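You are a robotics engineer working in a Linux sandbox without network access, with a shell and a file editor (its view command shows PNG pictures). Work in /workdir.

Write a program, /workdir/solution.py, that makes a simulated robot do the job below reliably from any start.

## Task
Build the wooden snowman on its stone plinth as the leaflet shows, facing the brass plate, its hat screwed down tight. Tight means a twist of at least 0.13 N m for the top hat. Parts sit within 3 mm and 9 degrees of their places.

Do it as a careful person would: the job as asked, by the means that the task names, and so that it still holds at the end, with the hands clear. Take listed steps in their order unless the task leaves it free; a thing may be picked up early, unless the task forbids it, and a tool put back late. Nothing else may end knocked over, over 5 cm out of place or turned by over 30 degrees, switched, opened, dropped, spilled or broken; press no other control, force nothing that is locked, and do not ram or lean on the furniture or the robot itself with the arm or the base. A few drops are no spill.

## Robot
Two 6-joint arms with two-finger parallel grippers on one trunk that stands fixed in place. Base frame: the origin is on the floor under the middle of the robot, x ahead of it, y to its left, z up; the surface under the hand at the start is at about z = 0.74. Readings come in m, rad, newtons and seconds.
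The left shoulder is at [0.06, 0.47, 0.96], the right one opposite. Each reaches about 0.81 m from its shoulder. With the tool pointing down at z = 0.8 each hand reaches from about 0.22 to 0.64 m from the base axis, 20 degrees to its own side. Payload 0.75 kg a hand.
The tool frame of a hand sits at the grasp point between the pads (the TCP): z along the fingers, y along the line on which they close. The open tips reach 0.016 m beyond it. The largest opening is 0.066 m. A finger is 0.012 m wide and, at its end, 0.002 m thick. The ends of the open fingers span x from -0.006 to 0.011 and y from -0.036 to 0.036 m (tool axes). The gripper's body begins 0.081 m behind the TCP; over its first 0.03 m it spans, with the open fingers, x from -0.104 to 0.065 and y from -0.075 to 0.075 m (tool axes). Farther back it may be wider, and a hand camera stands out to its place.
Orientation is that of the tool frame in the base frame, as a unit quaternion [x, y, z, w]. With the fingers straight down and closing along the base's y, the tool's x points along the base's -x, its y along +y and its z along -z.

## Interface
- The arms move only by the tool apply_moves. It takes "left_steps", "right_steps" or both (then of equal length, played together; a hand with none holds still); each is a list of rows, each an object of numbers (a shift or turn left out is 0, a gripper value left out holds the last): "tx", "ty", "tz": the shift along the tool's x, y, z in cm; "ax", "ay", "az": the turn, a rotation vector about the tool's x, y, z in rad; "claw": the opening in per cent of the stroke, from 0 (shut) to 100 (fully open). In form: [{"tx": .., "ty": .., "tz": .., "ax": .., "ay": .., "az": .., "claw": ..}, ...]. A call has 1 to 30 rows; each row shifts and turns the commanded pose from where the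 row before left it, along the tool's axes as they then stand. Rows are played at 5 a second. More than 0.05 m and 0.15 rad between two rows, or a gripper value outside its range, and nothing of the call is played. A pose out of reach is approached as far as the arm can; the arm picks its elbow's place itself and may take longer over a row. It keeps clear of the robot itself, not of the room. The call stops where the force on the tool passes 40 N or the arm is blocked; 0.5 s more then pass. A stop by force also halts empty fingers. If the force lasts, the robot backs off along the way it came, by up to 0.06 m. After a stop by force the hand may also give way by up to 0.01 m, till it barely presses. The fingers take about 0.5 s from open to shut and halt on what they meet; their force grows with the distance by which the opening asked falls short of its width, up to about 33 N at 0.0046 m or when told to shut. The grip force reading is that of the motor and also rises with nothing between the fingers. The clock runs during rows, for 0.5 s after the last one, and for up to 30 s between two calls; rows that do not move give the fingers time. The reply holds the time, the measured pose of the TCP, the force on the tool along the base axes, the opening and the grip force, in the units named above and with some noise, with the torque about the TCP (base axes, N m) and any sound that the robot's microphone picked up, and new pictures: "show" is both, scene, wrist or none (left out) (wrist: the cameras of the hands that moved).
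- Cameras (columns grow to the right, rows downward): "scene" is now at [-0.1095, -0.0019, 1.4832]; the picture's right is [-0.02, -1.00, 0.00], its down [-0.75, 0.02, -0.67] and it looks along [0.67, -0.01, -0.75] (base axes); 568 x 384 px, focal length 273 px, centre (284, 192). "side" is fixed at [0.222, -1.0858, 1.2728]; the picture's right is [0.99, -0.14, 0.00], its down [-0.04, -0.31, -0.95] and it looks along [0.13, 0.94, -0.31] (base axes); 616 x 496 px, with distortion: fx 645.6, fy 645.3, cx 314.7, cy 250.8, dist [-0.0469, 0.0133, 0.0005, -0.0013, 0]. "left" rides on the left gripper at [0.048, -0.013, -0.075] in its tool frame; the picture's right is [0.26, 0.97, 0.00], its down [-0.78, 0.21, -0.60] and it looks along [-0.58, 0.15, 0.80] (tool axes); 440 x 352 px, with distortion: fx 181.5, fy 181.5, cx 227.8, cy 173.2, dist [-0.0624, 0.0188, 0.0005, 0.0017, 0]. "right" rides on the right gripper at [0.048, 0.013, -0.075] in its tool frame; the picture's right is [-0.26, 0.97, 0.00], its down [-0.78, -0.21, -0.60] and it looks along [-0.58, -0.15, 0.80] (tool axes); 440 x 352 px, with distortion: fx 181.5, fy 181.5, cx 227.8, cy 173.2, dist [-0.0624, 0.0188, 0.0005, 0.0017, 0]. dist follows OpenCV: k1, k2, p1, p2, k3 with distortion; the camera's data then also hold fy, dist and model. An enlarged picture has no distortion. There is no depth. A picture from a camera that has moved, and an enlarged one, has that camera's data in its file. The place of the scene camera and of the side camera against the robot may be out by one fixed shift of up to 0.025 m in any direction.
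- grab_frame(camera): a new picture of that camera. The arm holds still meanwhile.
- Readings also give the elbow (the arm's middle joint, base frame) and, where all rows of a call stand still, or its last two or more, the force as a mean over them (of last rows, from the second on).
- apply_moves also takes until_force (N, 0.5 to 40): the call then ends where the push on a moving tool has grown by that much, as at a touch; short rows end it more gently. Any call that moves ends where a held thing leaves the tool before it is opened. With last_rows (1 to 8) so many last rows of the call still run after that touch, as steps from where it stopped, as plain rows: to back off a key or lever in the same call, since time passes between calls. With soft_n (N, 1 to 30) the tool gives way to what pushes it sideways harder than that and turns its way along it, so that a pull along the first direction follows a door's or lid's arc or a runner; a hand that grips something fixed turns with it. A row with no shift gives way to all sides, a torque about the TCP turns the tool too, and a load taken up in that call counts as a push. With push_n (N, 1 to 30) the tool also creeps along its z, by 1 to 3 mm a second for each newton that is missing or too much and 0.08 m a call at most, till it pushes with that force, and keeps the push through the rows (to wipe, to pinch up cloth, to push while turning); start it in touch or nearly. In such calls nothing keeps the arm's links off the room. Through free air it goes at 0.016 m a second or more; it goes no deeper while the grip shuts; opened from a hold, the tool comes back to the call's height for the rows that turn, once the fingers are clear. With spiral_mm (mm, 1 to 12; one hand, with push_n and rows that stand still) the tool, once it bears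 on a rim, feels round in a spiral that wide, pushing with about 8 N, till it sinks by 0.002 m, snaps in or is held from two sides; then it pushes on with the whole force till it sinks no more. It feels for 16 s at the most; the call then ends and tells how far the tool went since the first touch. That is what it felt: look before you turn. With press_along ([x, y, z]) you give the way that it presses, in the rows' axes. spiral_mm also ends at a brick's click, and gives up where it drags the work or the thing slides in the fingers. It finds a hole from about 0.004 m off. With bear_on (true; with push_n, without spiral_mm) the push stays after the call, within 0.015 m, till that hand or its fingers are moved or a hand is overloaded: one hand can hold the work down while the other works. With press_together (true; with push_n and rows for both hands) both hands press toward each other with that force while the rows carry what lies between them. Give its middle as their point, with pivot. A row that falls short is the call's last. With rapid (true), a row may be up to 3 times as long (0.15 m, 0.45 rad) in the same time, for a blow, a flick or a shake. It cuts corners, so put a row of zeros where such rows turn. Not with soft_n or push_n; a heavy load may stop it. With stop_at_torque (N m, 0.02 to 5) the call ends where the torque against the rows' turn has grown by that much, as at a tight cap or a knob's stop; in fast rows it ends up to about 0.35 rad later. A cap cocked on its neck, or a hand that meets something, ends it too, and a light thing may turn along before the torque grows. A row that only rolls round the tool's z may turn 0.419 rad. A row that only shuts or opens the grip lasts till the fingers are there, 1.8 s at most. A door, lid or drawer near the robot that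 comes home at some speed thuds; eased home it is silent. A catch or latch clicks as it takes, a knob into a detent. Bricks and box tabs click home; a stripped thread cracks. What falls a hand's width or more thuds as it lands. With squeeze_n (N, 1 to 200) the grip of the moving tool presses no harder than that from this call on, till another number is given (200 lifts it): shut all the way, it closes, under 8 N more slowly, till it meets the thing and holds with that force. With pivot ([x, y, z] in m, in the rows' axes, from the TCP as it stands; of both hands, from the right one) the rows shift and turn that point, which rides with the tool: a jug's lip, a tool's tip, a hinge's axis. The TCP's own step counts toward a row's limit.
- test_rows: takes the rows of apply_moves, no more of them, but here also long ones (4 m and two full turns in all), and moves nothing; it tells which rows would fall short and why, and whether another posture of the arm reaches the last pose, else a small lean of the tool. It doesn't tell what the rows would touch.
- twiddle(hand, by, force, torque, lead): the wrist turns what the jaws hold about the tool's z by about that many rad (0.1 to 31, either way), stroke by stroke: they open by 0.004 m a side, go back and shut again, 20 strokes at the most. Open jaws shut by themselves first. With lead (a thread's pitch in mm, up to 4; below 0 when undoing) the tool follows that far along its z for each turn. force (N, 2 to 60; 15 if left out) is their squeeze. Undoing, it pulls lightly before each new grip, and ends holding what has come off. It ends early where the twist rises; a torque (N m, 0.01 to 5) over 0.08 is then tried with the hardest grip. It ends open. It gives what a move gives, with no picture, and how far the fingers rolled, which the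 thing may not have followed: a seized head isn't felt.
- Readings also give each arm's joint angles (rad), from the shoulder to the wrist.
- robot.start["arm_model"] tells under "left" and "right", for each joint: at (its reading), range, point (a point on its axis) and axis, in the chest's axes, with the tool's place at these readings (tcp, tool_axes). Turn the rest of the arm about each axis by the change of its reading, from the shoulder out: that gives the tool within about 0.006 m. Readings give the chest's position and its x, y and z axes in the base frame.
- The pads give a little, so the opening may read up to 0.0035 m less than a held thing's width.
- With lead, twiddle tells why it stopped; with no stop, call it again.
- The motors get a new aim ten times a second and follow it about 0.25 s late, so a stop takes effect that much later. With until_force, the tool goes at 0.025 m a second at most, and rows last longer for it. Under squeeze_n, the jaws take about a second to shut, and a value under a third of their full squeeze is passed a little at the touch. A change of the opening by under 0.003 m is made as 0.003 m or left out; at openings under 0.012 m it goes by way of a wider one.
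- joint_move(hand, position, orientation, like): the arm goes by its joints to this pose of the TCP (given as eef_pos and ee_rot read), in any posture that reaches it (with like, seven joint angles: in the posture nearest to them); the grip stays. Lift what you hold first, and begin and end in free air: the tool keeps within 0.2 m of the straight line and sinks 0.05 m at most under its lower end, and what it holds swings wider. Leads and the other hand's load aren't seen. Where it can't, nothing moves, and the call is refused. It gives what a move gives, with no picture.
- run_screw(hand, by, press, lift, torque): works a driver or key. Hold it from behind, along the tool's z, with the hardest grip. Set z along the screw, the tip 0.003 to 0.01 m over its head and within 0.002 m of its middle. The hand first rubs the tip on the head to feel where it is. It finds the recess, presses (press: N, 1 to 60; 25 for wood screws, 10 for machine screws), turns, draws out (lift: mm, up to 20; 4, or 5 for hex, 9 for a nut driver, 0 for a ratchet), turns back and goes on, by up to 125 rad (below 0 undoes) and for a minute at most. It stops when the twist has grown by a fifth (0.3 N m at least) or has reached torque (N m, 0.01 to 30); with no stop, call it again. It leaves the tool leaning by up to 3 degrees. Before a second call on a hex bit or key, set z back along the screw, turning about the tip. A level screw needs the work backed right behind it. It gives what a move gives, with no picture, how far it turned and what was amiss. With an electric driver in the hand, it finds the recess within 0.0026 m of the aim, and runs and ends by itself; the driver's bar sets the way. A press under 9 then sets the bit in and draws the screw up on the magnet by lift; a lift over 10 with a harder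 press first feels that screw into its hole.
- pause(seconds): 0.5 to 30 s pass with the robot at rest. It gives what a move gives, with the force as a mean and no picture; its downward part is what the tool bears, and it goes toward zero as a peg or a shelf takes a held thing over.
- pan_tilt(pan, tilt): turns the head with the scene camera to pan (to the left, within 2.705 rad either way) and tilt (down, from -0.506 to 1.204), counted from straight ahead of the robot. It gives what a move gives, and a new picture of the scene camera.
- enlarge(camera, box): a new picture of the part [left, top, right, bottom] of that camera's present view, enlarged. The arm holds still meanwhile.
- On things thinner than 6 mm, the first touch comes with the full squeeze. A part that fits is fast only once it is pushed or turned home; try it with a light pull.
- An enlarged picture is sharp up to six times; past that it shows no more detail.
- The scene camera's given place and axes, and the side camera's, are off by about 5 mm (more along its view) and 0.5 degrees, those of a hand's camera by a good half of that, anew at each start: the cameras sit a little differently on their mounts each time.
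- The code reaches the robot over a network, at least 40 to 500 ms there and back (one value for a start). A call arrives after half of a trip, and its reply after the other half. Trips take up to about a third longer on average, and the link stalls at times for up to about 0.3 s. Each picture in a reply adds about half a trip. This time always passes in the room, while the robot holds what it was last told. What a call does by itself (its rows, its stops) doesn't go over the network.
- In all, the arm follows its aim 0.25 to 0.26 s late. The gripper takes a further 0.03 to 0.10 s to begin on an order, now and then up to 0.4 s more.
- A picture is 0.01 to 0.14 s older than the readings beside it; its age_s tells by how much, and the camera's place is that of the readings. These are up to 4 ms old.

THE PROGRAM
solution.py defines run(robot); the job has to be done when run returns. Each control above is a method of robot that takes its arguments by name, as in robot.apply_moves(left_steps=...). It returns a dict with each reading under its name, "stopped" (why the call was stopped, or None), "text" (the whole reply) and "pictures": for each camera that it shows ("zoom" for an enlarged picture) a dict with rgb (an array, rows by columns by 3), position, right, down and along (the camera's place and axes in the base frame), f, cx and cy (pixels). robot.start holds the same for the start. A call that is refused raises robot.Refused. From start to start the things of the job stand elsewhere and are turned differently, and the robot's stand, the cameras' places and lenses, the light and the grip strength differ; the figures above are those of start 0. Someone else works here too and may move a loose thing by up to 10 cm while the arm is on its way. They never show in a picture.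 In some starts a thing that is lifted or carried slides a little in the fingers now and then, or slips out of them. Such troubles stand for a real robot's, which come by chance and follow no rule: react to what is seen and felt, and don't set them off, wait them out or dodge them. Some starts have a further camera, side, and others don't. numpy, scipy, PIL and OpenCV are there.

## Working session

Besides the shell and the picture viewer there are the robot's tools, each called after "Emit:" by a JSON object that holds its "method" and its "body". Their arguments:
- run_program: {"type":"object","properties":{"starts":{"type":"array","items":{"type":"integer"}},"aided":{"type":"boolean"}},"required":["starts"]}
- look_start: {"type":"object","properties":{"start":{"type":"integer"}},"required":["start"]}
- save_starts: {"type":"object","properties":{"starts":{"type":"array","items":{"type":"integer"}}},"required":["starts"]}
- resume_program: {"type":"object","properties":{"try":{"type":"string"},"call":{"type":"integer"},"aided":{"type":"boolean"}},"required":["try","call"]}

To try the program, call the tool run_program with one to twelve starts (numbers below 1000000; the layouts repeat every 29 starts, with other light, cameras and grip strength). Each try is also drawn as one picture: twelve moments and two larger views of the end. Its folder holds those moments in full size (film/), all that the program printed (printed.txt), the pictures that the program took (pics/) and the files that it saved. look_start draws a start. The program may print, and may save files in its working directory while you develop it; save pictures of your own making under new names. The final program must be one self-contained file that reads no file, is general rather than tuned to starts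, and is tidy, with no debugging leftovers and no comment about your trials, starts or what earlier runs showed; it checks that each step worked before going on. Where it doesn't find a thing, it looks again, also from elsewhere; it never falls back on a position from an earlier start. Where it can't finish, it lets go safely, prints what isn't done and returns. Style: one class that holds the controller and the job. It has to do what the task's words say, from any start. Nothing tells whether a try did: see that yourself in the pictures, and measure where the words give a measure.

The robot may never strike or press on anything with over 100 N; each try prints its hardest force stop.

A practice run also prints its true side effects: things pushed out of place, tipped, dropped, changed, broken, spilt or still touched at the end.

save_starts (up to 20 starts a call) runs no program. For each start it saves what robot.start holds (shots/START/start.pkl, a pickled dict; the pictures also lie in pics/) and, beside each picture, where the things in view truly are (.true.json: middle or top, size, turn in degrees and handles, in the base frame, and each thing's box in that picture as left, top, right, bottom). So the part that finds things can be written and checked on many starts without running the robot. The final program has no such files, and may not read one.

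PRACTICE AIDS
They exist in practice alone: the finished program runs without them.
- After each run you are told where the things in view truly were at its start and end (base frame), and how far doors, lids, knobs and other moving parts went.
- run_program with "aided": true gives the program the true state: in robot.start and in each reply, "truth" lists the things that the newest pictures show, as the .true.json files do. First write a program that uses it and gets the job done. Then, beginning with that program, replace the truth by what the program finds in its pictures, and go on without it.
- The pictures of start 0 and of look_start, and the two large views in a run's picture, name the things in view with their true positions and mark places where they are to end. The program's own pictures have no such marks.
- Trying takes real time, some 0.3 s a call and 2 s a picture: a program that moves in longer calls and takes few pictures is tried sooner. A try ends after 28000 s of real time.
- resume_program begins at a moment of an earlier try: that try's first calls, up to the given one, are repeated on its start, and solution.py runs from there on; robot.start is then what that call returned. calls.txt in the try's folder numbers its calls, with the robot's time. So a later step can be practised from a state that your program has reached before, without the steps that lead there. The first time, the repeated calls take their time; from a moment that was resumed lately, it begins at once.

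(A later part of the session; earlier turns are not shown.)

```bash
cd /workdir && for n in 599 609 732 1138 1841; do sed -n "$((n-2)),$((n+8))p" solution.py; echo ------; done; diff final_p29.py final_p30.py
```

```text
    _, sizes, modes = np.linalg.svd(rates.reshape(-1, rates.shape[2]) / np.sqrt(len(rates)), full_matrices=False)
    sizes, modes, pitch = 2.7 * sizes[:3], modes[:3], 1.5
    while np.prod(2 * (sizes // pitch) + 1) > trials:
        pitch *= 1.1
    steps = np.stack(np.meshgrid(*[np.arange(-(size // pitch), size // pitch + 1) for size in sizes]), -1).reshape(-1, len(sizes))
    grid = (steps * pitch * 2.7 / np.maximum(sizes, 1e-9)) @ modes
    pic = sights[0].pic
    if pitch > 2.2:
        soft = [cv2.GaussianBlur(layer, (0, 0), pitch / 2.5) * np.sqrt(pitch / 2) for layer in pic.slopes]
        pic = Record(slopes=np.array(soft), size=pic.size)
    score = agreement(pic, line, np.float32(line.places[:, :, None]) + np.float32(rates) @ np.float32(grid.T))
------
    score = agreement(pic, line, np.float32(line.places[:, :, None]) + np.float32(rates) @ np.float32(grid.T))
    score, best = score - .004 * (grid ** 2).sum(1), []
    while len(best) < count and score.max() > -1:
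        best.append(grid[score.argmax()])
        score[np.abs(steps - steps[score.argmax()]).max(1) < 3] = -1
    return best


def search(sights, bodies, trials=6000):
    for amounts in guesses(sights, bodies, trials):
        nudge(bodies, amounts)
------
                scores[row, inside] = agreement(pic, line, np.float32(pixels(pic, points[:, None] + offsets)).swapaxes(1, 2))
    frames = []
    while len(frames) < count and scores.max() > 0:
        row, spot = np.unravel_index(scores.argmax(), scores.shape)
        frames.append(shift(spots[spot]) @ rests[row])
        alike = np.linalg.norm(rests[:, :3, :3] - rests[row, :3, :3], axis=(1, 2)) < .8
        scores[np.ix_(alike, np.linalg.norm(spots - spots[spot], axis=1) < 15 * MM)] = 0
    return frames


# ---------------------------------------------------------------- the arms
------
        sights = [sight for sight in self.sights(pic, camera, things, [*self.known(), *fingers]) if len(outline(sight).points) > 8]
        before, missed = [(item, item.frame, item.spread) for item in [mover] + things], []
        while True:
            for item, item.frame, spread in before:
                loosen(item, spread if item is mover else spread + item.sway * .002)
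            if not sights:
                return missed
            bodies = [mover] + [sight.body for sight in sights]
            search([sight for sight in sights if sight.body.parent is not mover], [mover])
            for sight in sights:
                if sight.body.parent is None:
------
        hat.sway, twists = ON_THREAD, [.04]
        self.approach(arm, hat, grip)
        while self.screwed < 2 * THREAD:
            self.shut_on(arm, hat, grip, CLUTCH)
            start, tight = arm.hand.frame, False
            for first, last in zip(marks, marks[1:]):
                twists.append(self.turn_hat(arm, hat, start, first, last))
                self.screwed += last - first
                idle = np.clip(np.median(twists), 0, .08)
                overdue = self.screwed > 1.2 * THREAD and last == marks[-1]
                if overdue or self.screwed > .7 * THREAD and twists[-1] > idle + .09:
------
824a825,829
> def readings_for(arm, tools):
>     """What an arm's joints must read for its tool to be truly at one or many poses."""
>     return joints_for(arm.side, shift(-arm.error[6:]) @ tools) - arm.error[:6]
> 
> 
830c835,836
<     return np.where(within(joints, MARGINS) & (span < arm.reach), sum(np.maximum(excess, 0) ** 2 for excess in excesses), np.inf)
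---
>     able = within(joints, MARGINS) & within(readings_for(arm, tools), .005) & (span < arm.reach)
>     return np.where(able, sum(np.maximum(excess, 0) ** 2 for excess in excesses), np.inf)
946c952
<         joints = joints_for(arm.side, shift(-arm.error[6:]) @ tools) - arm.error[:6]
---
>         joints = readings_for(arm, tools)
998a1005,1009
>     def back_off(self, arm):
>         """Draws the open fingers straight back, as far as the arm's reach allows."""
>         tools = [arm.hand.frame @ shift(-Z * STANDOFF * share) for share in (1, .8, .6, .4, .2)]
>         self.glide(arm, next((tool for tool in tools if within(readings_for(arm, tool))), tools[0]))
> 
1032,1033c1043
<         joints = joints_for(arm.side, shift(-arm.error[6:]) @ tool) - arm.error[:6]
<         return strain(arm, tool) < np.inf and self.room(arm, joints, self.obstacles(arm)) > need
---
>         return strain(arm, tool) < np.inf and self.room(arm, readings_for(arm, tool), self.obstacles(arm)) > need
1045,1047c1055,1056
<     def travel(self, arm, goal):
<         """Goes to the joint angles by a way that keeps clear of all things.
<         To end farther off than the joints can stick means that the commanded pose isn't the one reckoned."""
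---
>     def way(self, arm, goal, tries=150):
>         """A path to the joint angles that keeps clear of all things, or None."""
1063c1072
<         for count in range(150):
---
>         for count in range(tries):
1071,1075c1080,1091
<                 self.follow(arm, path[:-1] + [path[-1] + (path[-2] - path[-1]) * share for share in (.4, .1, 0)])
<                 if np.abs(arm.joints - goal).max() > .018:
<                     arm.command = arm.command + arm.joints - goal
<                 return
<         raise Trouble(f'no clear way for the {arm.name} arm')
---
>                 return path[:-1] + [path[-1] + (path[-2] - path[-1]) * share for share in (.4, .1, 0)]
>         return None
> 
>     def travel(self, arm, goal, path=None):
>         """Goes to the joint angles by a clear way.
>         To end farther off than the joints can stick means that the commanded pose isn't the one reckoned."""
>         path = path or self.way(arm, goal)
>         if not path:
>             raise Trouble(f'no clear way for the {arm.name} arm')
>         self.follow(arm, path)
>         if np.abs(arm.joints - goal).max() > .018:
>             arm.command = arm.command + arm.joints - goal
1220,1224c1236,1244
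<         for _, arm, tool in sorted(options, key=lambda option: option[0]):
<             if self.roomy(arm, tool, min(.035, distance / 9)):
<                 self.use(arm)
<                 self.claw(arm, WIDEST)
<                 self.travel(arm, self.solve(arm, tool))
---
>         options = ((arm, tool) for _, arm, tool in sorted(options, key=lambda option: option[0])
>                    if self.roomy(arm, tool, min(.035, distance / 9)))
>         for arm, tool in itertools.islice(options, 0, 25, 4):
>             self.use(arm)
>             self.claw(arm, WIDEST)
>             goal = self.solve(arm, tool)
>             path = self.way(arm, goal, 20 if self.partner(arm) else 150)
>             if path:
>                 self.travel(arm, goal, path)
1593,1594c1613,1617
<         self.glide(arm, world(thing) @ grip.tool @ shift(-Z * 18 * MM))
<         self.look(arm, thing)
---
>         for _ in range(3):
>             self.glide(arm, world(thing) @ grip.tool @ shift(-Z * 20 * MM))
>             self.look(arm, thing)
>             if abs(twist(world(thing) @ grip.tool, arm.hand.frame)[4]) < 1.5 * MM:
>                 break
1602c1625,1626
<             self.glide(arm, world(thing) @ grip.tool)
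---
>             reachable = within(readings_for(arm, world(thing) @ grip.tool))
>             self.glide(arm, moved(arm.hand.frame, off * np.repeat([reachable, 1], 3)))
1758c1782
<         self.glide(arm, arm.hand.frame @ shift(-Z * STANDOFF))
---
>         self.back_off(arm)
1835c1859
<                 self.glide(arm, arm.hand.frame @ shift(-Z * STANDOFF))
---
>                 self.back_off(arm)
1899c1923
<             self.glide(arm, arm.hand.frame @ shift(-Z * STANDOFF))
---
>             self.back_off(arm)
```

Emit:
{"method": "run_program", "body": {"starts": [121,127,129,130,131,132,133,134,135,146,149,157]}}

```text
start 121: the program ran to its end; ended at 1472 s after 790 calls; force stops 0; side effects: none; picture: runs/055_start121/film.png
truly, at the start (base frame, m): stone plinth middle [0.387, 0.125, 0.834], turned -82.0 degrees; large snowball middle [0.417, 0.283, 0.766], turned 93.0 degrees; buttoned snowball middle [0.265, 0.359, 0.762], turned -91.0 degrees; snowman head middle [0.532, 0.084, 0.758], turned 82.0 degrees; scarf ring middle [0.278, 0.287, 0.744], turned 105.0 degrees; earmuff band middle [0.363, -0.113, 0.783], turned -86.0 degrees; carrot nose middle [0.23, -0.088, 0.788], turned -86.0 degrees; mitten arm middle [0.309, -0.082, 0.784], turned -86.0 degrees; mitten arm middle [0.314, -0.152, 0.784], turned -86.0 degrees; toy broom middle [0.412, -0.075, 0.806], turned -86.0 degrees; tall fir tree middle [0.419, -0.144, 0.798], turned -86.0 degrees; top hat middle [0.58, 0.381, 0.756], turned -91.0 degrees; trimmings block middle [0.337, -0.115, 0.771], turned -86.0 degrees; leaflet middle [0.712, 0.021, 0.873], turned -94.0 degrees; big white pom-pom middle [0.53, -0.457, 0.778], turned -90.0 degrees; big red pom-pom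 middle [0.595, -0.457, 0.778], turned -90.0 degrees
truly, at the end (base frame, m): stone plinth middle [0.387, 0.125, 0.834], turned -82.0 degrees; large snowball middle [0.402, 0.126, 0.798], turned 98.0 degrees; buttoned snowball middle [0.401, 0.126, 0.845], turned -82.0 degrees; snowman head middle [0.401, 0.126, 0.894], turned -83.0 degrees; scarf ring middle [0.401, 0.126, 0.871], turned -82.0 degrees; earmuff band middle [0.401, 0.126, 0.9], turned -83.0 degrees; carrot nose middle [0.37, 0.123, 0.899], turned -89.0 degrees; mitten arm middle [0.397, 0.165, 0.866], turned -73.0 degrees; mitten arm middle [0.408, 0.088, 0.866], turned -74.0 degrees; toy broom middle [0.344, 0.187, 0.814], turned -158.0 degrees; tall fir tree middle [0.364, 0.052, 0.806], turned 54.0 degrees; top hat middle [0.401, 0.127, 0.932], turned -155.0 degrees; big white pom-pom middle [0.53, -0.457, 0.778], turned -90.0 degrees; big green pom-pom middle [0.53, -0.523, 0.778], turned -90.0 degrees; big red pom-pom middle [0.595, -0.457, 0.778], turned -90.0 degrees; big white pom-pom middle [0.595, -0.523, 0.778], turned -90.0 degrees
The snowman is built and its hat is tight.

start 127: the program ran to its end; ended at 1405 s after 811 calls; force stops 0; side effects: none; picture: runs/055_start127/film.png
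truly, at the start (base frame, m): stone plinth middle [0.429, 0.042, 0.834], turned -96.0 degrees; large snowball middle [0.445, 0.217, 0.766], turned 98.0 degrees; buttoned snowball middle [0.353, 0.224, 0.762], turned 76.0 degrees; snowman head middle [0.586, 0.227, 0.758], turned -113.0 degrees; scarf ring middle [0.464, 0.317, 0.744], turned -92.0 degrees; earmuff band middle [0.447, -0.157, 0.783], turned -81.0 degrees; carrot nose middle [0.312, -0.144, 0.788], turned -81.0 degrees; mitten arm middle [0.391, -0.131, 0.784], turned -81.0 degrees; mitten arm middle [0.402, -0.2, 0.784], turned -81.0 degrees; toy broom middle [0.492, -0.115, 0.806], turned -81.0 degrees; tall fir tree middle [0.506, -0.183, 0.798], turned -81.0 degrees; top hat middle [0.553, -0.013, 0.756], turned -111.0 degrees; trimmings block middle [0.421, -0.162, 0.771], turned -81.0 degrees
truly, at the end (base frame, m): stone plinth middle [0.429, 0.042, 0.834], turned -96.0 degrees; large snowball middle [0.443, 0.04, 0.798], turned 85.0 degrees; buttoned snowball middle [0.442, 0.04, 0.845], turned -96.0 degrees; snowman head middle [0.442, 0.04, 0.894], turned -96.0 degrees; scarf ring middle [0.442, 0.04, 0.871], turned -7.0 degrees; earmuff band middle [0.442, 0.04, 0.9], turned -96.0 degrees; carrot nose middle [0.411, 0.044, 0.899], turned -99.0 degrees; mitten arm middle [0.446, 0.078, 0.866], turned -95.0 degrees; mitten arm middle [0.437, 0.002, 0.866], turned -99.0 degrees; toy broom middle [0.401, 0.113, 0.814], turned -72.0 degrees; tall fir tree middle [0.388, -0.023, 0.806], turned -50.0 degrees; top hat middle [0.443, 0.04, 0.932], turned -30.0 degrees; big white pom-pom middle [0.58, -0.507, 0.778], turned -90.0 degrees; big green pom-pom middle [0.58, -0.573, 0.778], turned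 -90.0 degrees
The snowman is built and its hat is tight.

start 129: the program ran to its end; ended at 1576 s after 977 calls; force stops 0; side effects: none; picture: runs/055_start129/film.png
truly, at the start (base frame, m): stone plinth middle [0.366, -0.08, 0.834], turned 179.0 degrees; large snowball middle [0.318, 0.103, 0.766], turned 33.0 degrees; buttoned snowball middle [0.431, 0.08, 0.762], turned -127.0 degrees; snowman head middle [0.368, 0.198, 0.758], turned -70.0 degrees; scarf ring middle [0.524, 0.134, 0.744], turned -11.0 degrees; earmuff band middle [0.447, -0.309, 0.783], turned -76.0 degrees; carrot nose middle [0.312, -0.306, 0.788], turned -76.0 degrees; mitten arm middle [0.389, -0.287, 0.784], turned -76.0 degrees; mitten arm middle [0.406, -0.355, 0.784], turned -76.0 degrees; toy broom middle [0.49, -0.264, 0.806], turned -76.0 degrees; tall fir tree middle [0.508, -0.331, 0.798], turned -76.0 degrees; top hat middle [0.522, -0.015, 0.756], turned -54.0 degrees; trimmings block middle [0.422, -0.315, 0.771], turned -76.0 degrees; leaflet middle [0.676, -0.057, 0.873], turned -89.0 degrees; big white pom-pom middle [0.53, -0.657, 0.778], turned -90.0 degrees
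truly, at the end (base frame, m): stone plinth middle [0.353, -0.145, 0.834], turned 179.0 degrees; large snowball middle [0.353, -0.158, 0.798], turned -90.0 degrees; buttoned snowball middle [0.352, -0.159, 0.845], turned 179.0 degrees; snowman head middle [0.352, -0.158, 0.894], turned 179.0 degrees; scarf ring middle [0.352, -0.159, 0.871], turned -1.0 degrees; earmuff band middle [0.352, -0.158, 0.9], turned 179.0 degrees; carrot nose middle [0.353, -0.127, 0.899], turned -175.0 degrees; mitten arm middle [0.391, -0.16, 0.866], turned 178.0 degrees; mitten arm middle [0.314, -0.159, 0.866], turned -177.0 degrees; toy broom middle [0.422, -0.112, 0.814], turned 165.0 degrees; tall fir tree middle [0.285, -0.11, 0.806], turned -39.0 degrees; top hat middle [0.353, -0.159, 0.932], turned -179.0 degrees; trimmings block middle [0.42, -0.317, 0.771], turned -77.0 degrees; big white pom-pom middle [0.53, -0.657, 0.778], turned -90.0 degrees
Starting afresh: the plinth is not where it was.
Starting afresh: the plinth is not where it was.
Starting afresh: the plinth is not where it was.
The snowman is built and its hat is tight.

start 130: the program ran to its end; ended at 2415 s after 1476 calls; force stops 0; side effects: none; picture: runs/055_start130/film.png
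truly, at the start (base frame, m): stone plinth middle [0.397, 0.069, 0.834], turned -177.0 degrees; large snowball middle [0.378, 0.252, 0.766], turned 24.0 degrees; buttoned snowball middle [0.425, 0.37, 0.762], turned 93.0 degrees; snowman head middle [0.564, 0.226, 0.758], turned 110.0 degrees; scarf ring middle [0.463, 0.297, 0.744], turned 58.0 degrees; earmuff band middle [0.354, -0.104, 0.783], turned -95.0 degrees; carrot nose middle [0.227, -0.058, 0.788], turned -95.0 degrees; mitten arm middle [0.306, -0.065, 0.784], turned -95.0 degrees; mitten arm middle [0.3, -0.135, 0.784], turned -95.0 degrees; toy broom middle [0.409, -0.075, 0.806], turned -95.0 degrees; tall fir tree middle [0.405, -0.144, 0.798], turned -95.0 degrees; top hat middle [0.545, 0.315, 0.756], turned 83.0 degrees; trimmings block middle [0.328, -0.102, 0.771], turned -95.0 degrees; leaflet middle [0.709, 0.18, 0.873], turned -90.0 degrees; big white pom-pom middle [0.53, -0.457, 0.778], turned -90.0 degrees
truly, at the end (base frame, m): stone plinth middle [0.398, 0.069, 0.834], turned -177.0 degrees; large snowball middle [0.398, 0.055, 0.798], turned 3.0 degrees; buttoned snowball middle [0.398, 0.055, 0.845], turned -176.0 degrees; snowman head middle [0.399, 0.055, 0.894], turned -177.0 degrees; scarf ring middle [0.398, 0.055, 0.871], turned -86.0 degrees; earmuff band middle [0.399, 0.055, 0.9], turned 2.0 degrees; carrot nose middle [0.397, 0.087, 0.899], turned 60.0 degrees; mitten arm middle [0.437, 0.058, 0.866], turned 175.0 degrees; mitten arm middle [0.36, 0.052, 0.866], turned -174.0 degrees; toy broom middle [0.464, 0.105, 0.814], turned 178.0 degrees; tall fir tree middle [0.328, 0.099, 0.806], turned 166.0 degrees; top hat middle [0.398, 0.055, 0.932], turned 81.0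 degrees; big white pom-pom middle [0.53, -0.457, 0.778], turned -90.0 degrees; big green pom-pom middle [0.53, -0.523, 0.778], turned -90.0 degrees; big red pom-pom middle [0.595, -0.457, 0.778], turned -90.0 degrees; big white pom-pom middle [0.595, -0.523, 0.778], turned -90.0 degrees
Starting afresh: the scarf is not where it was.
Starting afresh: the scarf does not go in.
Starting afresh: the fingers do not get around the head.
Starting afresh: the nose is not where it was.
Starting afresh: the nose is not where it was.
Starting afresh: the nose is not in the fingers.
Starting afresh: the nose is not where it was.
Starting afresh: no place for the nose.
Starting afresh: the nose is not where it was.
The snowman is built and its hat is tight.

start 131: the program ran to its end; ended at 1723 s after 1069 calls; force stops 0; side effects: none; picture: runs/055_start131/film.png
truly, at the start (base frame, m): stone plinth middle [0.436, 0.05, 0.834], turned -108.0 degrees; large snowball middle [0.35, 0.256, 0.766], turned -53.0 degrees; buttoned snowball middle [0.582, 0.275, 0.762], turned 159.0 degrees; snowman head middle [0.594, 0.178, 0.758], turned 135.0 degrees; scarf ring middle [0.439, 0.239, 0.744], turned 151.0 degrees; earmuff band middle [0.417, -0.153, 0.783], turned -86.0 degrees; carrot nose middle [0.284, -0.128, 0.788], turned -86.0 degrees; mitten arm middle [0.363, -0.122, 0.784], turned -86.0 degrees; mitten arm middle [0.368, -0.192, 0.784], turned -86.0 degrees; toy broom middle [0.466, -0.115, 0.806], turned -86.0 degrees; tall fir tree middle [0.473, -0.184, 0.798], turned -86.0 degrees; top hat middle [0.563, -0.13, 0.756], turned -5.0 degrees; trimmings block middle [0.391, -0.155, 0.771], turned -86.0 degrees; leaflet middle [0.767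, 0.145, 0.873], turned -98.0 degrees
truly, at the end (base frame, m): stone plinth middle [0.436, 0.05, 0.834], turned -108.0 degrees; large snowball middle [0.449, 0.046, 0.798], turned 72.0 degrees; buttoned snowball middle [0.449, 0.046, 0.845], turned -108.0 degrees; snowman head middle [0.449, 0.046, 0.894], turned -109.0 degrees; scarf ring middle [0.45, 0.046, 0.871], turned -109.0 degrees; earmuff band middle [0.45, 0.046, 0.9], turned -109.0 degrees; carrot nose middle [0.42, 0.057, 0.899], turned -126.0 degrees; mitten arm middle [0.461, 0.083, 0.866], turned -110.0 degrees; mitten arm middle [0.438, 0.01, 0.866], turned -100.0 degrees; toy broom middle [0.424, 0.126, 0.814], turned 140.0 degrees; tall fir tree middle [0.383, -0.004, 0.806], turned -32.0 degrees; top hat middle [0.45, 0.046, 0.932], turned -103.0 degrees; big white pom-pom middle [0.58, -0.507, 0.778], turned -90.0 degrees; big green pom-pom middle [0.58, -0.573, 0.778], turned -90.0 degrees
The snowman is built and its hat is tight.

start 132: the program ran to its end; ended at 1737 s after 927 calls; force stops 0; side effects: none; picture: runs/055_start132/film.png
truly, at the start (base frame, m): stone plinth middle [0.415, 0.049, 0.834], turned -7.0 degrees; large snowball middle [0.535, 0.27, 0.766], turned -134.0 degrees; buttoned snowball middle [0.257, 0.202, 0.762], turned -10.0 degrees; snowman head middle [0.429, 0.222, 0.758], turned -130.0 degrees; scarf ring middle [0.531, 0.169, 0.744], turned 177.0 degrees; earmuff band middle [0.39, -0.175, 0.783], turned -103.0 degrees; carrot nose middle [0.27, -0.112, 0.788], turned -103.0 degrees; mitten arm middle [0.347, -0.13, 0.784], turned -103.0 degrees; mitten arm middle [0.332, -0.198, 0.784], turned -103.0 degrees; toy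 broom middle [0.448, -0.153, 0.806], turned -103.0 degrees; tall fir tree middle [0.435, -0.221, 0.798], turned -103.0 degrees; top hat middle [0.336, 0.207, 0.756], turned -5.0 degrees; trimmings block middle [0.364, -0.169, 0.771], turned -103.0 degrees; leaflet middle [0.712, 0.064, 0.873], turned -95.0 degrees
truly, at the end (base frame, m): stone plinth middle [0.415, 0.05, 0.834], turned -7.0 degrees; large snowball middle [0.417, 0.063, 0.798], turned 173.0 degrees; buttoned snowball middle [0.417, 0.064, 0.845], turned -7.0 degrees; snowman head middle [0.417, 0.064, 0.894], turned -7.0 degrees; scarf ring middle [0.417, 0.063, 0.871], turned 173.0 degrees; earmuff band middle [0.417, 0.064, 0.9], turned -8.0 degrees; carrot nose middle [0.413, 0.032, 0.899], turned 10.0 degrees; mitten arm middle [0.379, 0.069, 0.866], turned 2.0 degrees; mitten arm middle [0.455, 0.06, 0.866], turned -6.0 degrees; toy broom middle [0.342, 0.023, 0.814], turned -47.0 degrees; tall fir tree middle [0.479, 0.008, 0.806], turned 7.0 degrees; top hat middle [0.416, 0.063, 0.932], turned -154.0 degrees; big white pom-pom middle [0.53, -0.557, 0.778], turned -90.0 degrees; big green pom-pom middle [0.53, -0.623, 0.778], turned -90.0 degrees; big red pom-pom middle [0.595, -0.557, 0.778], turned -90.0 degrees
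Starting afresh: the plinth is not where it was.
Starting afresh: the large ball does not go in.
The snowman is built and its hat is tight.

start 133: the program ran to its end; ended at 1452 s after 865 calls; force stops 0; side effects: none; picture: runs/055_start133/film.png
truly, at the start (base frame, m): stone plinth middle [0.456, 0.063, 0.834], turned 11.0 degrees; large snowball middle [0.397, 0.211, 0.766], turned -62.0 degrees; buttoned snowball middle [0.565, 0.266, 0.762], turned 41.0 degrees; snowman head middle [0.474, 0.211, 0.758], turned 4.0 degrees; scarf ring middle [0.485, 0.308, 0.744], turned 146.0 degrees; earmuff band middle [0.429, -0.161, 0.783], turned -103.0 degrees; carrot nose middle [0.31, -0.097, 0.788], turned -103.0 degrees; mitten arm middle [0.387, -0.115, 0.784], turned -103.0 degrees; mitten arm middle [0.371, -0.183, 0.784], turned -103.0 degrees; toy broom middle [0.487, -0.14, 0.806], turned -103.0 degrees; tall fir tree middle [0.473, -0.208, 0.798], turned -103.0 degrees; top hat middle [0.385, 0.305, 0.756], turned 117.0 degrees; trimmings block middle [0.404, -0.155, 0.771], turned -103.0 degrees; leaflet middle [0.728, -0.028, 0.873], turned -88.0 degrees
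truly, at the end (base frame, m): stone plinth middle [0.456, 0.063, 0.834], turned 11.0 degrees; large snowball middle [0.454, 0.077, 0.798], turned -169.0 degrees; buttoned snowball middle [0.453, 0.077, 0.845], turned 11.0 degrees; snowman head middle [0.453, 0.077, 0.894], turned 11.0 degrees; scarf ring middle [0.453, 0.077, 0.871], turned -169.0 degrees; earmuff band middle [0.453, 0.077, 0.9], turned -170.0 degrees; carrot nose middle [0.459, 0.046, 0.899], turned 24.0 degrees; mitten arm middle [0.416, 0.069, 0.866], turned 10.0 degrees; mitten arm middle [0.491, 0.084, 0.866], turned 13.0 degrees; toy broom middle [0.396, 0.017, 0.814], turned -93.0 degrees; tall fir tree middle [0.529, 0.043, 0.806], turned -4.0 degrees; top hat middle [0.453, 0.077, 0.932], turned -98.0 degrees; big white pom-pom middle [0.58, -0.507, 0.778], turned -90.0 degrees; big green pom-pom middle [0.58, -0.573, 0.778], turned -90.0 degrees
The snowman is built and its hat is tight.

start 134: the program ran to its end; ended at 1804 s after 985 calls; force stops 0; side effects: none; picture: runs/055_start134/film.png
truly, at the start (base frame, m): stone plinth middle [0.393, -0.001, 0.834], turned -89.0 degrees; large snowball middle [0.525, 0.195, 0.766], turned 121.0 degrees; buttoned snowball middle [0.549, 0.06, 0.762], turned 151.0 degrees; snowman head middle [0.337, 0.18, 0.758], turned -31.0 degrees; scarf ring middle [0.64, 0.261, 0.744], turned -132.0 degrees; earmuff band middle [0.464, -0.234, 0.783], turned -103.0 degrees; carrot nose middle [0.345, -0.17, 0.788], turned -103.0 degrees; mitten arm middle [0.422, -0.188, 0.784], turned -103.0 degrees; mitten arm middle [0.407, -0.256, 0.784], turned -103.0 degrees; toy broom middle [0.523, -0.212, 0.806], turned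 -103.0 degrees; tall fir tree middle [0.509, -0.28, 0.798], turned -103.0 degrees; top hat middle [0.384, 0.271, 0.756], turned -110.0 degrees; trimmings block middle [0.439, -0.228, 0.771], turned -103.0 degrees; leaflet middle [0.716, -0.074, 0.873], turned -87.0 degrees
truly, at the end (base frame, m): stone plinth middle [0.393, -0.001, 0.834], turned -89.0 degrees; large snowball middle [0.408, -0.001, 0.798], turned 1.0 degrees; buttoned snowball middle [0.407, -0.001, 0.845], turned -88.0 degrees; snowman head middle [0.407, -0.001, 0.894], turned -89.0 degrees; scarf ring middle [0.407, -0.001, 0.871], turned -178.0 degrees; earmuff band middle [0.407, -0.001, 0.9], turned -90.0 degrees; carrot nose middle [0.376, -0.001, 0.899], turned 148.0 degrees; mitten arm middle [0.406, 0.037, 0.866], turned -91.0 degrees; mitten arm middle [0.408, -0.039, 0.866], turned -92.0 degrees; toy broom middle [0.358, 0.066, 0.814], turned -54.0 degrees; tall fir tree middle [0.361, -0.07, 0.806], turned -44.0 degrees; top hat middle [0.407, -0.001, 0.932], turned 91.0 degrees; big white pom-pom middle [0.53, -0.557, 0.778], turned -90.0 degrees; big green pom-pom middle [0.53, -0.623, 0.778], turned -90.0 degrees; big red pom-pom middle [0.595, -0.557, 0.778], turned -90.0 degrees
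The snowman is built and its hat is tight.

start 135: the program ran to its end; ended at 1641 s after 929 calls; force stops 0; side effects: none; picture: runs/055_start135/film.png
truly, at the start (base frame, m): stone plinth middle [0.388, 0.102, 0.834], turned -86.0 degrees; large snowball middle [0.356, 0.268, 0.766], turned -108.0 degrees; buttoned snowball middle [0.342, 0.376, 0.762], turned 121.0 degrees; snowman head middle [0.538, 0.199, 0.758], turned 165.0 degrees; scarf ring middle [0.435, 0.39, 0.744], turned -107.0 degrees; earmuff band middle [0.377, -0.141, 0.783], turned -99.0 degrees; carrot nose middle [0.253, -0.087, 0.788], turned -99.0 degrees; mitten arm middle [0.332, -0.099, 0.784], turned -99.0 degrees; mitten arm middle [0.321, -0.168, 0.784], turned -99.0 degrees; toy broom middle [0.433, -0.116, 0.806], turned -99.0 degrees; tall fir tree middle [0.425, -0.184, 0.798], turned -99.0 degrees; top hat middle [0.484, 0.284, 0.756], turned -39.0 degrees; trimmings block middle [0.351, -0.137, 0.771], turned -99.0 degrees
truly, at the end (base frame, m): stone plinth middle [0.388, 0.102, 0.834], turned -86.0 degrees; large snowball middle [0.402, 0.102, 0.798], turned -87.0 degrees; buttoned snowball middle [0.402, 0.103, 0.845], turned -86.0 degrees; snowman head middle [0.402, 0.103, 0.894], turned -87.0 degrees; scarf ring middle [0.402, 0.103, 0.871], turned 94.0 degrees; earmuff band middle [0.402, 0.103, 0.9], turned -88.0 degrees; carrot nose middle [0.371, 0.101, 0.899], turned -104.0 degrees; mitten arm middle [0.401, 0.141, 0.866], turned -94.0 degrees; mitten arm middle [0.405, 0.065, 0.866], turned -76.0 degrees; toy broom middle [0.349, 0.166, 0.814], turned -178.0 degrees; tall fir tree middle [0.358, 0.032, 0.806], turned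 -40.0 degrees; top hat middle [0.402, 0.103, 0.932], turned 52.0 degrees; big white pom-pom middle [0.53, -0.457, 0.778], turned -90.0 degrees; big green pom-pom middle [0.53, -0.523, 0.778], turned -90.0 degrees; big red pom-pom middle [0.595, -0.457, 0.778], turned -90.0 degrees; big white pom-pom middle [0.595, -0.523, 0.778], turned -90.0 degrees
The snowman is built and its hat is tight.

start 146: the program ran to its end; ended at 1932 s after 1175 calls; force stops 1, the hardest at 40 N; side effects: none; picture: runs/055_start146/film.png
truly, at the start (base frame, m): stone plinth middle [0.416, -0.114, 0.834], turned -176.0 degrees; large snowball middle [0.333, 0.01, 0.766], turned 178.0 degrees; buttoned snowball middle [0.365, 0.085, 0.762], turned -81.0 degrees; snowman head middle [0.329, 0.209, 0.758], turned 9.0 degrees; scarf ring middle [0.399, 0.188, 0.744], turned 123.0 degrees; earmuff band middle [0.446, -0.31, 0.783], turned -81.0 degrees; carrot nose middle [0.312, -0.297, 0.788], turned -81.0 degrees; mitten arm middle [0.39, -0.284, 0.784], turned -81.0 degrees; mitten arm middle [0.401, -0.353, 0.784], turned -81.0 degrees; toy broom middle [0.492, -0.268, 0.806], turned -81.0 degrees; tall fir tree middle [0.505, -0.336, 0.798], turned -81.0 degrees; top hat middle [0.496, 0.06, 0.756], turned 51.0 degrees; trimmings block middle [0.42, -0.315, 0.771], turned -81.0 degrees; leaflet middle [0.683, -0.089, 0.873], turned -94.0 degrees
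truly, at the end (base frame, m): stone plinth middle [0.416, -0.114, 0.834], turned -176.0 degrees; large snowball middle [0.417, -0.128, 0.798], turned -86.0 degrees; buttoned snowball middle [0.417, -0.128, 0.845], turned -177.0 degrees; snowman head middle [0.417, -0.128, 0.894], turned -177.0 degrees; scarf ring middle [0.417, -0.128, 0.871], turned -177.0 degrees; earmuff band middle [0.417, -0.128, 0.9], turned -178.0 degrees; carrot nose middle [0.415, -0.095, 0.899], turned -175.0 degrees; mitten arm middle [0.455, -0.125, 0.866], turned 178.0 degrees; mitten arm middle [0.378, -0.13, 0.866], turned -172.0 degrees; toy broom middle [0.484, -0.076, 0.814], turned -60.0 degrees; tall fir tree middle [0.346, -0.084, 0.806], turned -34.0 degrees; top hat middle [0.417, -0.128, 0.932], turned -28.0 degrees; trimmings block middle [0.423, -0.315, 0.771], turned -83.0 degrees; big white pom-pom middle [0.53, -0.657, 0.778], turned -90.0 degrees
Starting afresh: the fingers do not get around the buttoned ball.
Starting afresh: the buttoned ball is not where it was.
The snowman is built and its hat is tight.

start 149: the program ran to its end; ended at 1288 s after 531 calls; force stops 0; side effects: snow chest on the floor; picture: runs/055_start149/film.png
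truly, at the start (base frame, m): stone plinth middle [0.393, -0.097, 0.834], turned -92.0 degrees; large snowball middle [0.269, 0.088, 0.766], turned -85.0 degrees; buttoned snowball middle [0.524, 0.168, 0.762], turned 121.0 degrees; snowman head middle [0.419, 0.177, 0.758], turned -11.0 degrees; scarf ring middle [0.538, -0.035, 0.744], turned -170.0 degrees; earmuff band middle [0.403, -0.289, 0.783], turned -86.0 degrees; carrot nose middle [0.271, -0.262, 0.788], turned -86.0 degrees; mitten arm middle [0.35, -0.257, 0.784], turned -86.0 degrees; mitten arm middle [0.354, -0.327, 0.784], turned -86.0 degrees; toy broom middle [0.453, -0.252, 0.806], turned -86.0 degrees; tall fir tree middle [0.459, -0.321, 0.798], turned -86.0 degrees; top hat middle [0.347, 0.089, 0.756], turned -84.0 degrees; trimmings block middle [0.377, -0.291, 0.771], turned -86.0 degrees; leaflet middle [0.725, -0.125, 0.873], turned -102.0 degrees
truly, at the end (base frame, m): stone plinth middle [0.393, -0.097, 0.834], turned -92.0 degrees; large snowball middle [0.407, -0.098, 0.798], turned 178.0 degrees; buttoned snowball middle [0.518, 0.299, 0.022], turned 0.0 degrees; snowman head middle [0.419, 0.177, 0.758], turned -11.0 degrees; scarf ring middle [0.538, -0.035, 0.744], turned -170.0 degrees; earmuff band middle [0.403, -0.289, 0.783], turned -86.0 degrees; carrot nose middle [0.271, -0.262, 0.788], turned -86.0 degrees; mitten arm middle [0.35, -0.257, 0.784], turned -86.0 degrees; mitten arm middle [0.354, -0.327, 0.784], turned -86.0 degrees; toy broom middle [0.453, -0.252, 0.806], turned -86.0 degrees; tall fir tree middle [0.459, -0.321, 0.798], turned -86.0 degrees; top hat middle [0.347, 0.089, 0.756], turned -84.0 degrees; trimmings block middle [0.377, -0.291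, 0.771], turned -86.0 degrees; big white pom-pom middle [0.53, -0.657, 0.778], turned -90.0 degrees
Starting afresh: the buttoned ball is not where it was.
Starting afresh: the buttoned ball is not where it was.
Starting afresh: the buttoned ball is nowhere to be seen.
Starting afresh: the buttoned ball is nowhere to be seen.
Starting afresh: the buttoned ball is nowhere to be seen.
Starting afresh: the buttoned ball is nowhere to be seen.
Starting afresh: the buttoned ball is nowhere to be seen.
Starting afresh: the buttoned ball is nowhere to be seen.
Starting afresh: the buttoned ball is nowhere to be seen.
Starting afresh: the buttoned ball is nowhere to be seen.
Starting afresh: the buttoned ball is nowhere to be seen.
Starting afresh: the buttoned ball is nowhere to be seen.
Giving up: the buttoned ball is nowhere to be seen.
Not done: buttoned ball not in place; scarf not in place; head not in place; nose not in place; left arm not in place; right arm not in place; earmuffs not in place; hat not in place; tree not in place; broom not in place; hat not screwed tight.

start 157: the program ran to its end; ended at 1247 s after 741 calls; force stops 0; side effects: none; picture: runs/055_start157/film.png
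truly, at the start (base frame, m): stone plinth middle [0.371, 0.11, 0.834], turned -5.0 degrees; large snowball middle [0.327, 0.266, 0.766], turned -44.0 degrees; buttoned snowball middle [0.427, 0.328, 0.762], turned 64.0 degrees; snowman head middle [0.548, 0.11, 0.758], turned -66.0 degrees; scarf ring middle [0.512, 0.33, 0.744], turned -143.0 degrees; earmuff band middle [0.376, -0.069, 0.783], turned -88.0 degrees; carrot nose middle [0.244, -0.04, 0.788], turned -88.0 degrees; mitten arm middle [0.324, -0.037, 0.784], turned -88.0 degrees; mitten arm middle [0.327, -0.107, 0.784], turned -88.0 degrees; toy broom middle [0.426, -0.033, 0.806], turned -88.0 degrees; tall fir tree middle [0.431, -0.102, 0.798], turned -88.0 degrees; top hat middle [0.535, 0.237, 0.756], turned 113.0 degrees; trimmings block middle [0.35, -0.071, 0.771], turned -88.0 degrees
truly, at the end (base frame, m): stone plinth middle [0.371, 0.11, 0.834], turned -5.0 degrees; large snowball middle [0.372, 0.124, 0.798], turned 85.0 degrees; buttoned snowball middle [0.372, 0.125, 0.845], turned -5.0 degrees; snowman head middle [0.372, 0.125, 0.894], turned -5.0 degrees; scarf ring middle [0.372, 0.125, 0.871], turned -95.0 degrees; earmuff band middle [0.372, 0.124, 0.9], turned 174.0 degrees; carrot nose middle [0.37, 0.093, 0.899], turned -5.0 degrees; mitten arm middle [0.334, 0.128, 0.866], turned -3.0 degrees; mitten arm middle [0.411, 0.121, 0.866], turned -5.0 degrees; toy broom middle [0.301, 0.081, 0.814], turned -96.0 degrees; tall fir tree middle [0.436, 0.071, 0.806], turned -19.0 degrees; top hat middle [0.372, 0.124, 0.932], turned 70.0 degrees; big white pom-pom middle [0.53, -0.457, 0.778], turned -90.0 degrees; big green pom-pom middle [0.53, -0.523, 0.778], turned -90.0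 degrees; big red pom-pom middle [0.595, -0.457, 0.778], turned -90.0 degrees; big white pom-pom middle [0.595, -0.523, 0.778], turned -90.0 degrees
The snowman is built and its hat is tight.
```

```bash
cd /workdir && ls runs/055_start149 runs/055_start149/film | head -40; ls runs/055_start149/pics | wc -l; cat runs/055_start149/calls.txt | cut -c1-150 | sed -n 1,220p
```

```text
runs/055_start149:
calls.txt
film
film.png
pics
printed.txt
solution.py

runs/055_start149/film:
00_0s.png
01_50s.png
02_116s.png
03_171s.png
04_254s.png
05_396s.png
06_500s.png
07_755s.png
08_862s.png
09_969s.png
10_1166s.png
11_1288s.png
554
1 6.1 s apply_moves
2 7.1 s joint_move
3 10.9 s apply_moves
4 11.9 s joint_move
5 13.2 s pan_tilt
6 13.5 s enlarge
7 13.8 s enlarge
8 14.1 s enlarge
9 14.4 s enlarge
10 14.7 s enlarge
11 14.9 s enlarge
12 37.3 s enlarge
13 37.6 s enlarge
14 38.8 s apply_moves
15 44.9 s apply_moves
16 45.1 s enlarge
17 46.6 s apply_moves
18 50.4 s apply_moves
19 50.6 s enlarge
20 56.7 s apply_moves
21 57.7 s joint_move
22 58.8 s apply_moves
23 62.4 s apply_moves
24 62.6 s enlarge
25 64.1 s apply_moves
26 67.3 s apply_moves
27 67.5 s enlarge
28 78.7 s apply_moves
29 79.6 s joint_move
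30 80.7 s apply_moves
31 86.3 s apply_moves
32 86.5 s enlarge
33 87.0 s enlarge
34 100.4 s apply_moves
35 101.3 s joint_move
36 102.5 s apply_moves
37 109.7 s apply_moves
38 112.0 s apply_moves
39 112.1 s enlarge
40 114.3 s apply_moves
41 114.5 s enlarge
42 116.0 s apply_moves
43 116.2 s enlarge
44 118.1 s apply_moves
45 118.3 s enlarge
46 119.8 s apply_moves
47 120.1 s enlarge
48 121.6 s apply_moves
49 121.8 s enlarge
50 123.3 s apply_moves
51 123.5 s enlarge
52 125.0 s apply_moves
53 127.0 s apply_moves
54 127.3 s enlarge
55 135.1 s apply_moves
56 139.6 s apply_moves
57 139.8 s enlarge
58 142.4 s apply_moves
59 142.7 s enlarge
60 144.2 s apply_moves
61 144.5 s enlarge
62 146.7 s apply_moves
63 146.8 s enlarge
64 148.4 s apply_moves
65 148.7 s enlarge
66 150.2 s apply_moves
67 150.6 s enlarge
68 152.2 s apply_moves
69 152.3 s enlarge
70 154.5 s apply_moves
71 154.8 s enlarge
72 156.4 s apply_moves
73 156.6 s enlarge
74 159.2 s apply_moves
75 159.4 s enlarge
76 161.0 s apply_moves
77 161.2 s enlarge
78 162.8 s apply_moves
79 163.0 s enlarge
80 164.6 s apply_moves
81 164.8 s enlarge
82 166.4 s apply_moves
83 166.6 s enlarge
84 170.7 s apply_moves
85 170.8 s enlarge
86 174.9 s apply_moves
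87 175.1 s enlarge
88 179.2 s apply_moves
89 179.3 s enlarge
90 182.1 s apply_moves
91 182.2 s enlarge
92 183.9 s apply_moves
93 186.2 s apply_moves
94 186.3 s enlarge
95 198.8 s apply_moves
96 203.7 s apply_moves
97 204.6 s joint_move
98 205.9 s apply_moves
99 212.8 s apply_moves
100 212.9 s enlarge
101 213.3 s enlarge
102 220.1 s apply_moves
103 227.0 s apply_moves
104 227.2 s enlarge
105 233.4 s apply_moves
106 234.3 s joint_move
107 235.5 s pan_tilt
108 235.8 s enlarge
109 236.1 s enlarge
110 236.4 s enlarge
111 236.6 s enlarge
112 236.9 s enlarge
113 237.2 s enlarge
114 240.4 s apply_moves
115 247.0 s apply_moves
116 247.3 s enlarge
117 247.6 s enlarge
118 253.9 s apply_moves
119 260.1 s apply_moves
120 260.3 s enlarge
121 262.4 s apply_moves
122 262.6 s enlarge
123 264.4 s apply_moves
124 264.6 s enlarge
125 266.0 s apply_moves
126 266.3 s enlarge
127 267.7 s apply_moves
128 269.8 s apply_moves
129 270.0 s enlarge
130 277.4 s apply_moves
131 278.6 s apply_moves
132 278.8 s enlarge
133 281.5 s apply_moves
134 281.7 s enlarge
135 283.9 s apply_moves
136 284.0 s enlarge
137 285.4 s apply_moves
138 287.8 s apply_moves
139 287.9 s enlarge
140 294.3 s apply_moves
141 295.2 s joint_move
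142 296.4 s pan_tilt
143 296.7 s enlarge
144 297.0 s enlarge
145 297.2 s enlarge
146 297.6 s enlarge
147 297.8 s enlarge
148 298.1 s enlarge
149 311.9 s apply_moves
150 317.0 s apply_moves
151 317.2 s enlarge
152 317.6 s enlarge
153 323.3 s apply_moves
154 326.9 s apply_moves
155 327.1 s enlarge
156 327.5 s enlarge
157 333.3 s apply_moves
158 336.5 s apply_moves
159 336.7 s enlarge
160 337.0 s enlarge
161 342.5 s apply_moves
162 346.7 s apply_moves
163 347.0 s enlarge
164 347.3 s enlarge
165 351.9 s apply_moves
166 355.4 s apply_moves
167 355.7 s enlarge
168 356.0 s enlarge
169 365.7 s apply_moves
170 366.6 s joint_move
171 367.7 s apply_moves
172 373.8 s apply_moves
173 373.9 s enlarge
174 374.4 s enlarge
175 380.7 s apply_moves
176 384.3 s apply_moves
177 384.5 s enlarge
178 385.0 s enlarge
179 395.6 s apply_moves
180 396.5 s joint_move
181 397.7 s pan_tilt
182 398.0 s enlarge
183 398.3 s enlarge
184 398.5 s enlarge
185 398.8 s enlarge
186 399.1 s enlarge
187 399.4 s enlarge
188 412.5 s apply_moves
189 417.5 s apply_moves
190 417.6 s enlarge
191 417.9 s enlarge
192 423.5 s apply_moves
193 427.1 s apply_moves
194 427.3 s enlarge
195 427.6 s enlarge
196 433.1 s apply_moves
197 436.3 s apply_moves
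198 436.5 s enlarge
199 436.9 s enlarge
200 442.9 s apply_moves
201 447.2 s apply_moves
202 447.4 s enlarge
203 447.7 s enlarge
204 453.9 s apply_moves
205 457.5 s apply_moves
206 457.8 s enlarge
207 458.0 s enlarge
208 468.8 s apply_moves
209 469.7 s joint_move
210 470.8 s apply_moves
211 476.8 s apply_moves
212 477.0 s enlarge
213 477.5 s enlarge
214 483.4 s apply_moves
215 487.0 s apply_moves
216 487.3 s enlarge
217 487.7 s enlarge
218 498.0 s apply_moves
219 498.9 s joint_move
220 500.1 s pan_tilt
```

View /workdir/runs/055_start149/film.png

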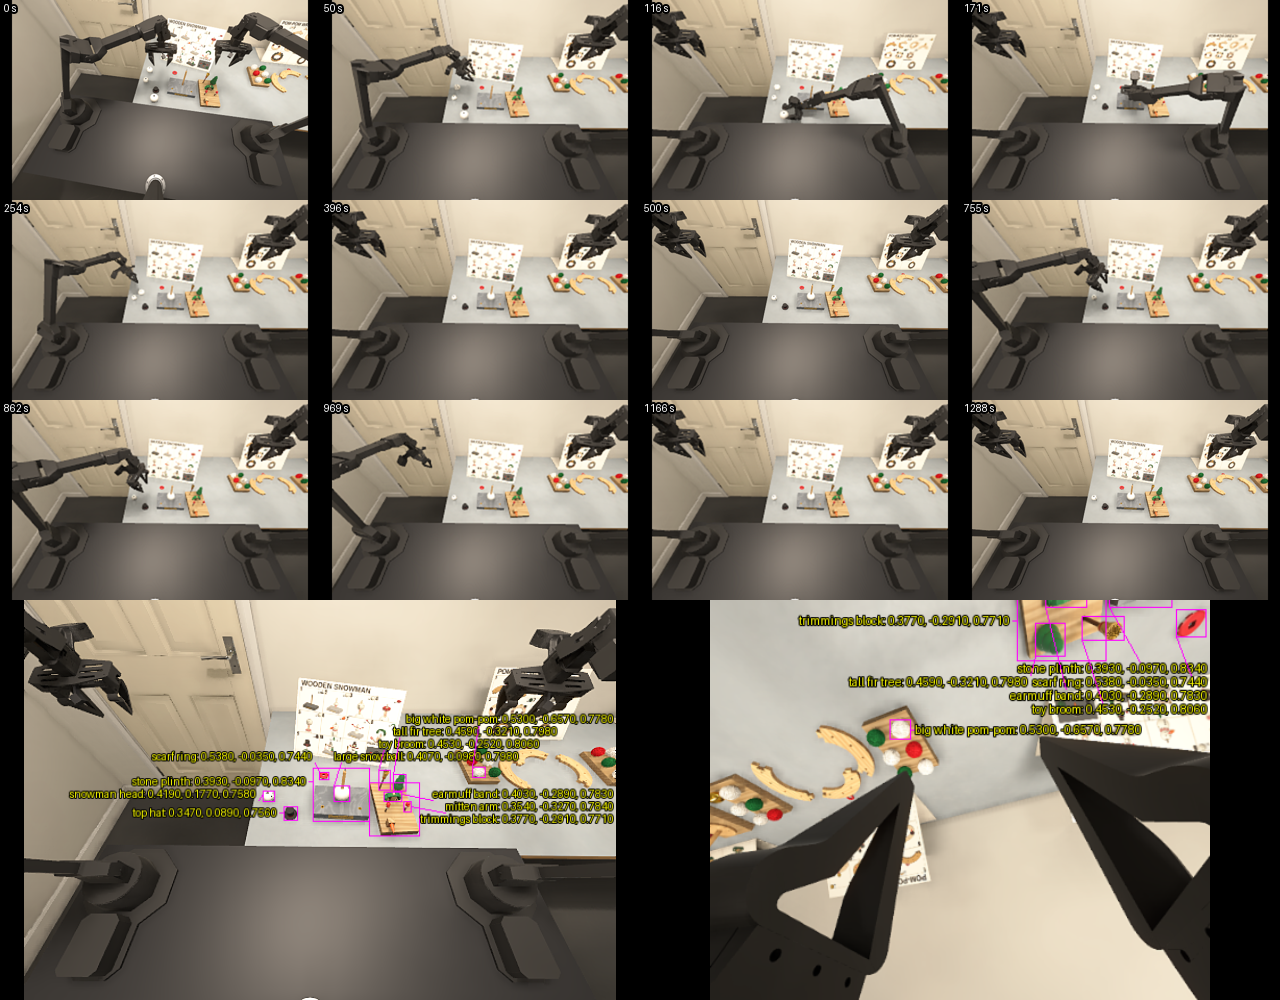

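```bash
cd /workdir && ls runs/055_start149/pics | grep png | sed -n 38,80p | tr '\n' ' '; cat mont.py
```

```text
095_zoom.png 097_zoom.png 099_zoom.png 101_zoom.png 104_zoom.png 106_zoom.png 108_zoom.png 111_zoom.png 114_zoom.png 122_zoom.png 123_zoom.png 127_zoom.png 130_scene.png 131_zoom.png 132_zoom.png 133_zoom.png 134_zoom.png 135_zoom.png 136_zoom.png 139_zoom.png 140_zoom.png 144_zoom.png 146_zoom.png 148_zoom.png 150_zoom.png 154_zoom.png 157_zoom.png 159_zoom.png 162_zoom.png 165_zoom.png 168_scene.png 169_zoom.png 170_zoom.png 171_zoom.png 172_zoom.png 173_zoom.png 174_zoom.png 178_zoom.png 179_zoom.png 182_zoom.png 183_zoom.png 187_zoom.png 188_zoom.png import sys,cv2,numpy as np
def mont(files,out,cols=3,w=None):
    ims=[cv2.imread(f) if isinstance(f,str) else f for f in files]
    if w: ims=[cv2.resize(i,(w,int(i.shape[0]*w/i.shape[1])),interpolation=cv2.INTER_AREA) for i in ims]
    H=max(i.shape[0] for i in ims);W=max(i.shape[1] for i in ims)
    rows=(len(ims)+cols-1)//cols
    M=np.zeros((rows*H,cols*W,3),np.uint8)
    for k,i in enumerate(ims):
        r,c=divmod(k,cols);M[r*H:r*H+i.shape[0],c*W:c*W+i.shape[1]]=i
        if isinstance(files[k],str): cv2.putText(M,files[k].split('/')[-1][:-4],(c*W+3,r*H+14),0,0.5,(255,0,255),1)
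    cv2.imwrite(out,M)
if __name__=='__main__':
    a=sys.argv[1:]
    cols=int(a[0]); w=int(a[1]) or None
    mont(a[2:],'/workdir/m.png',cols,w)
```

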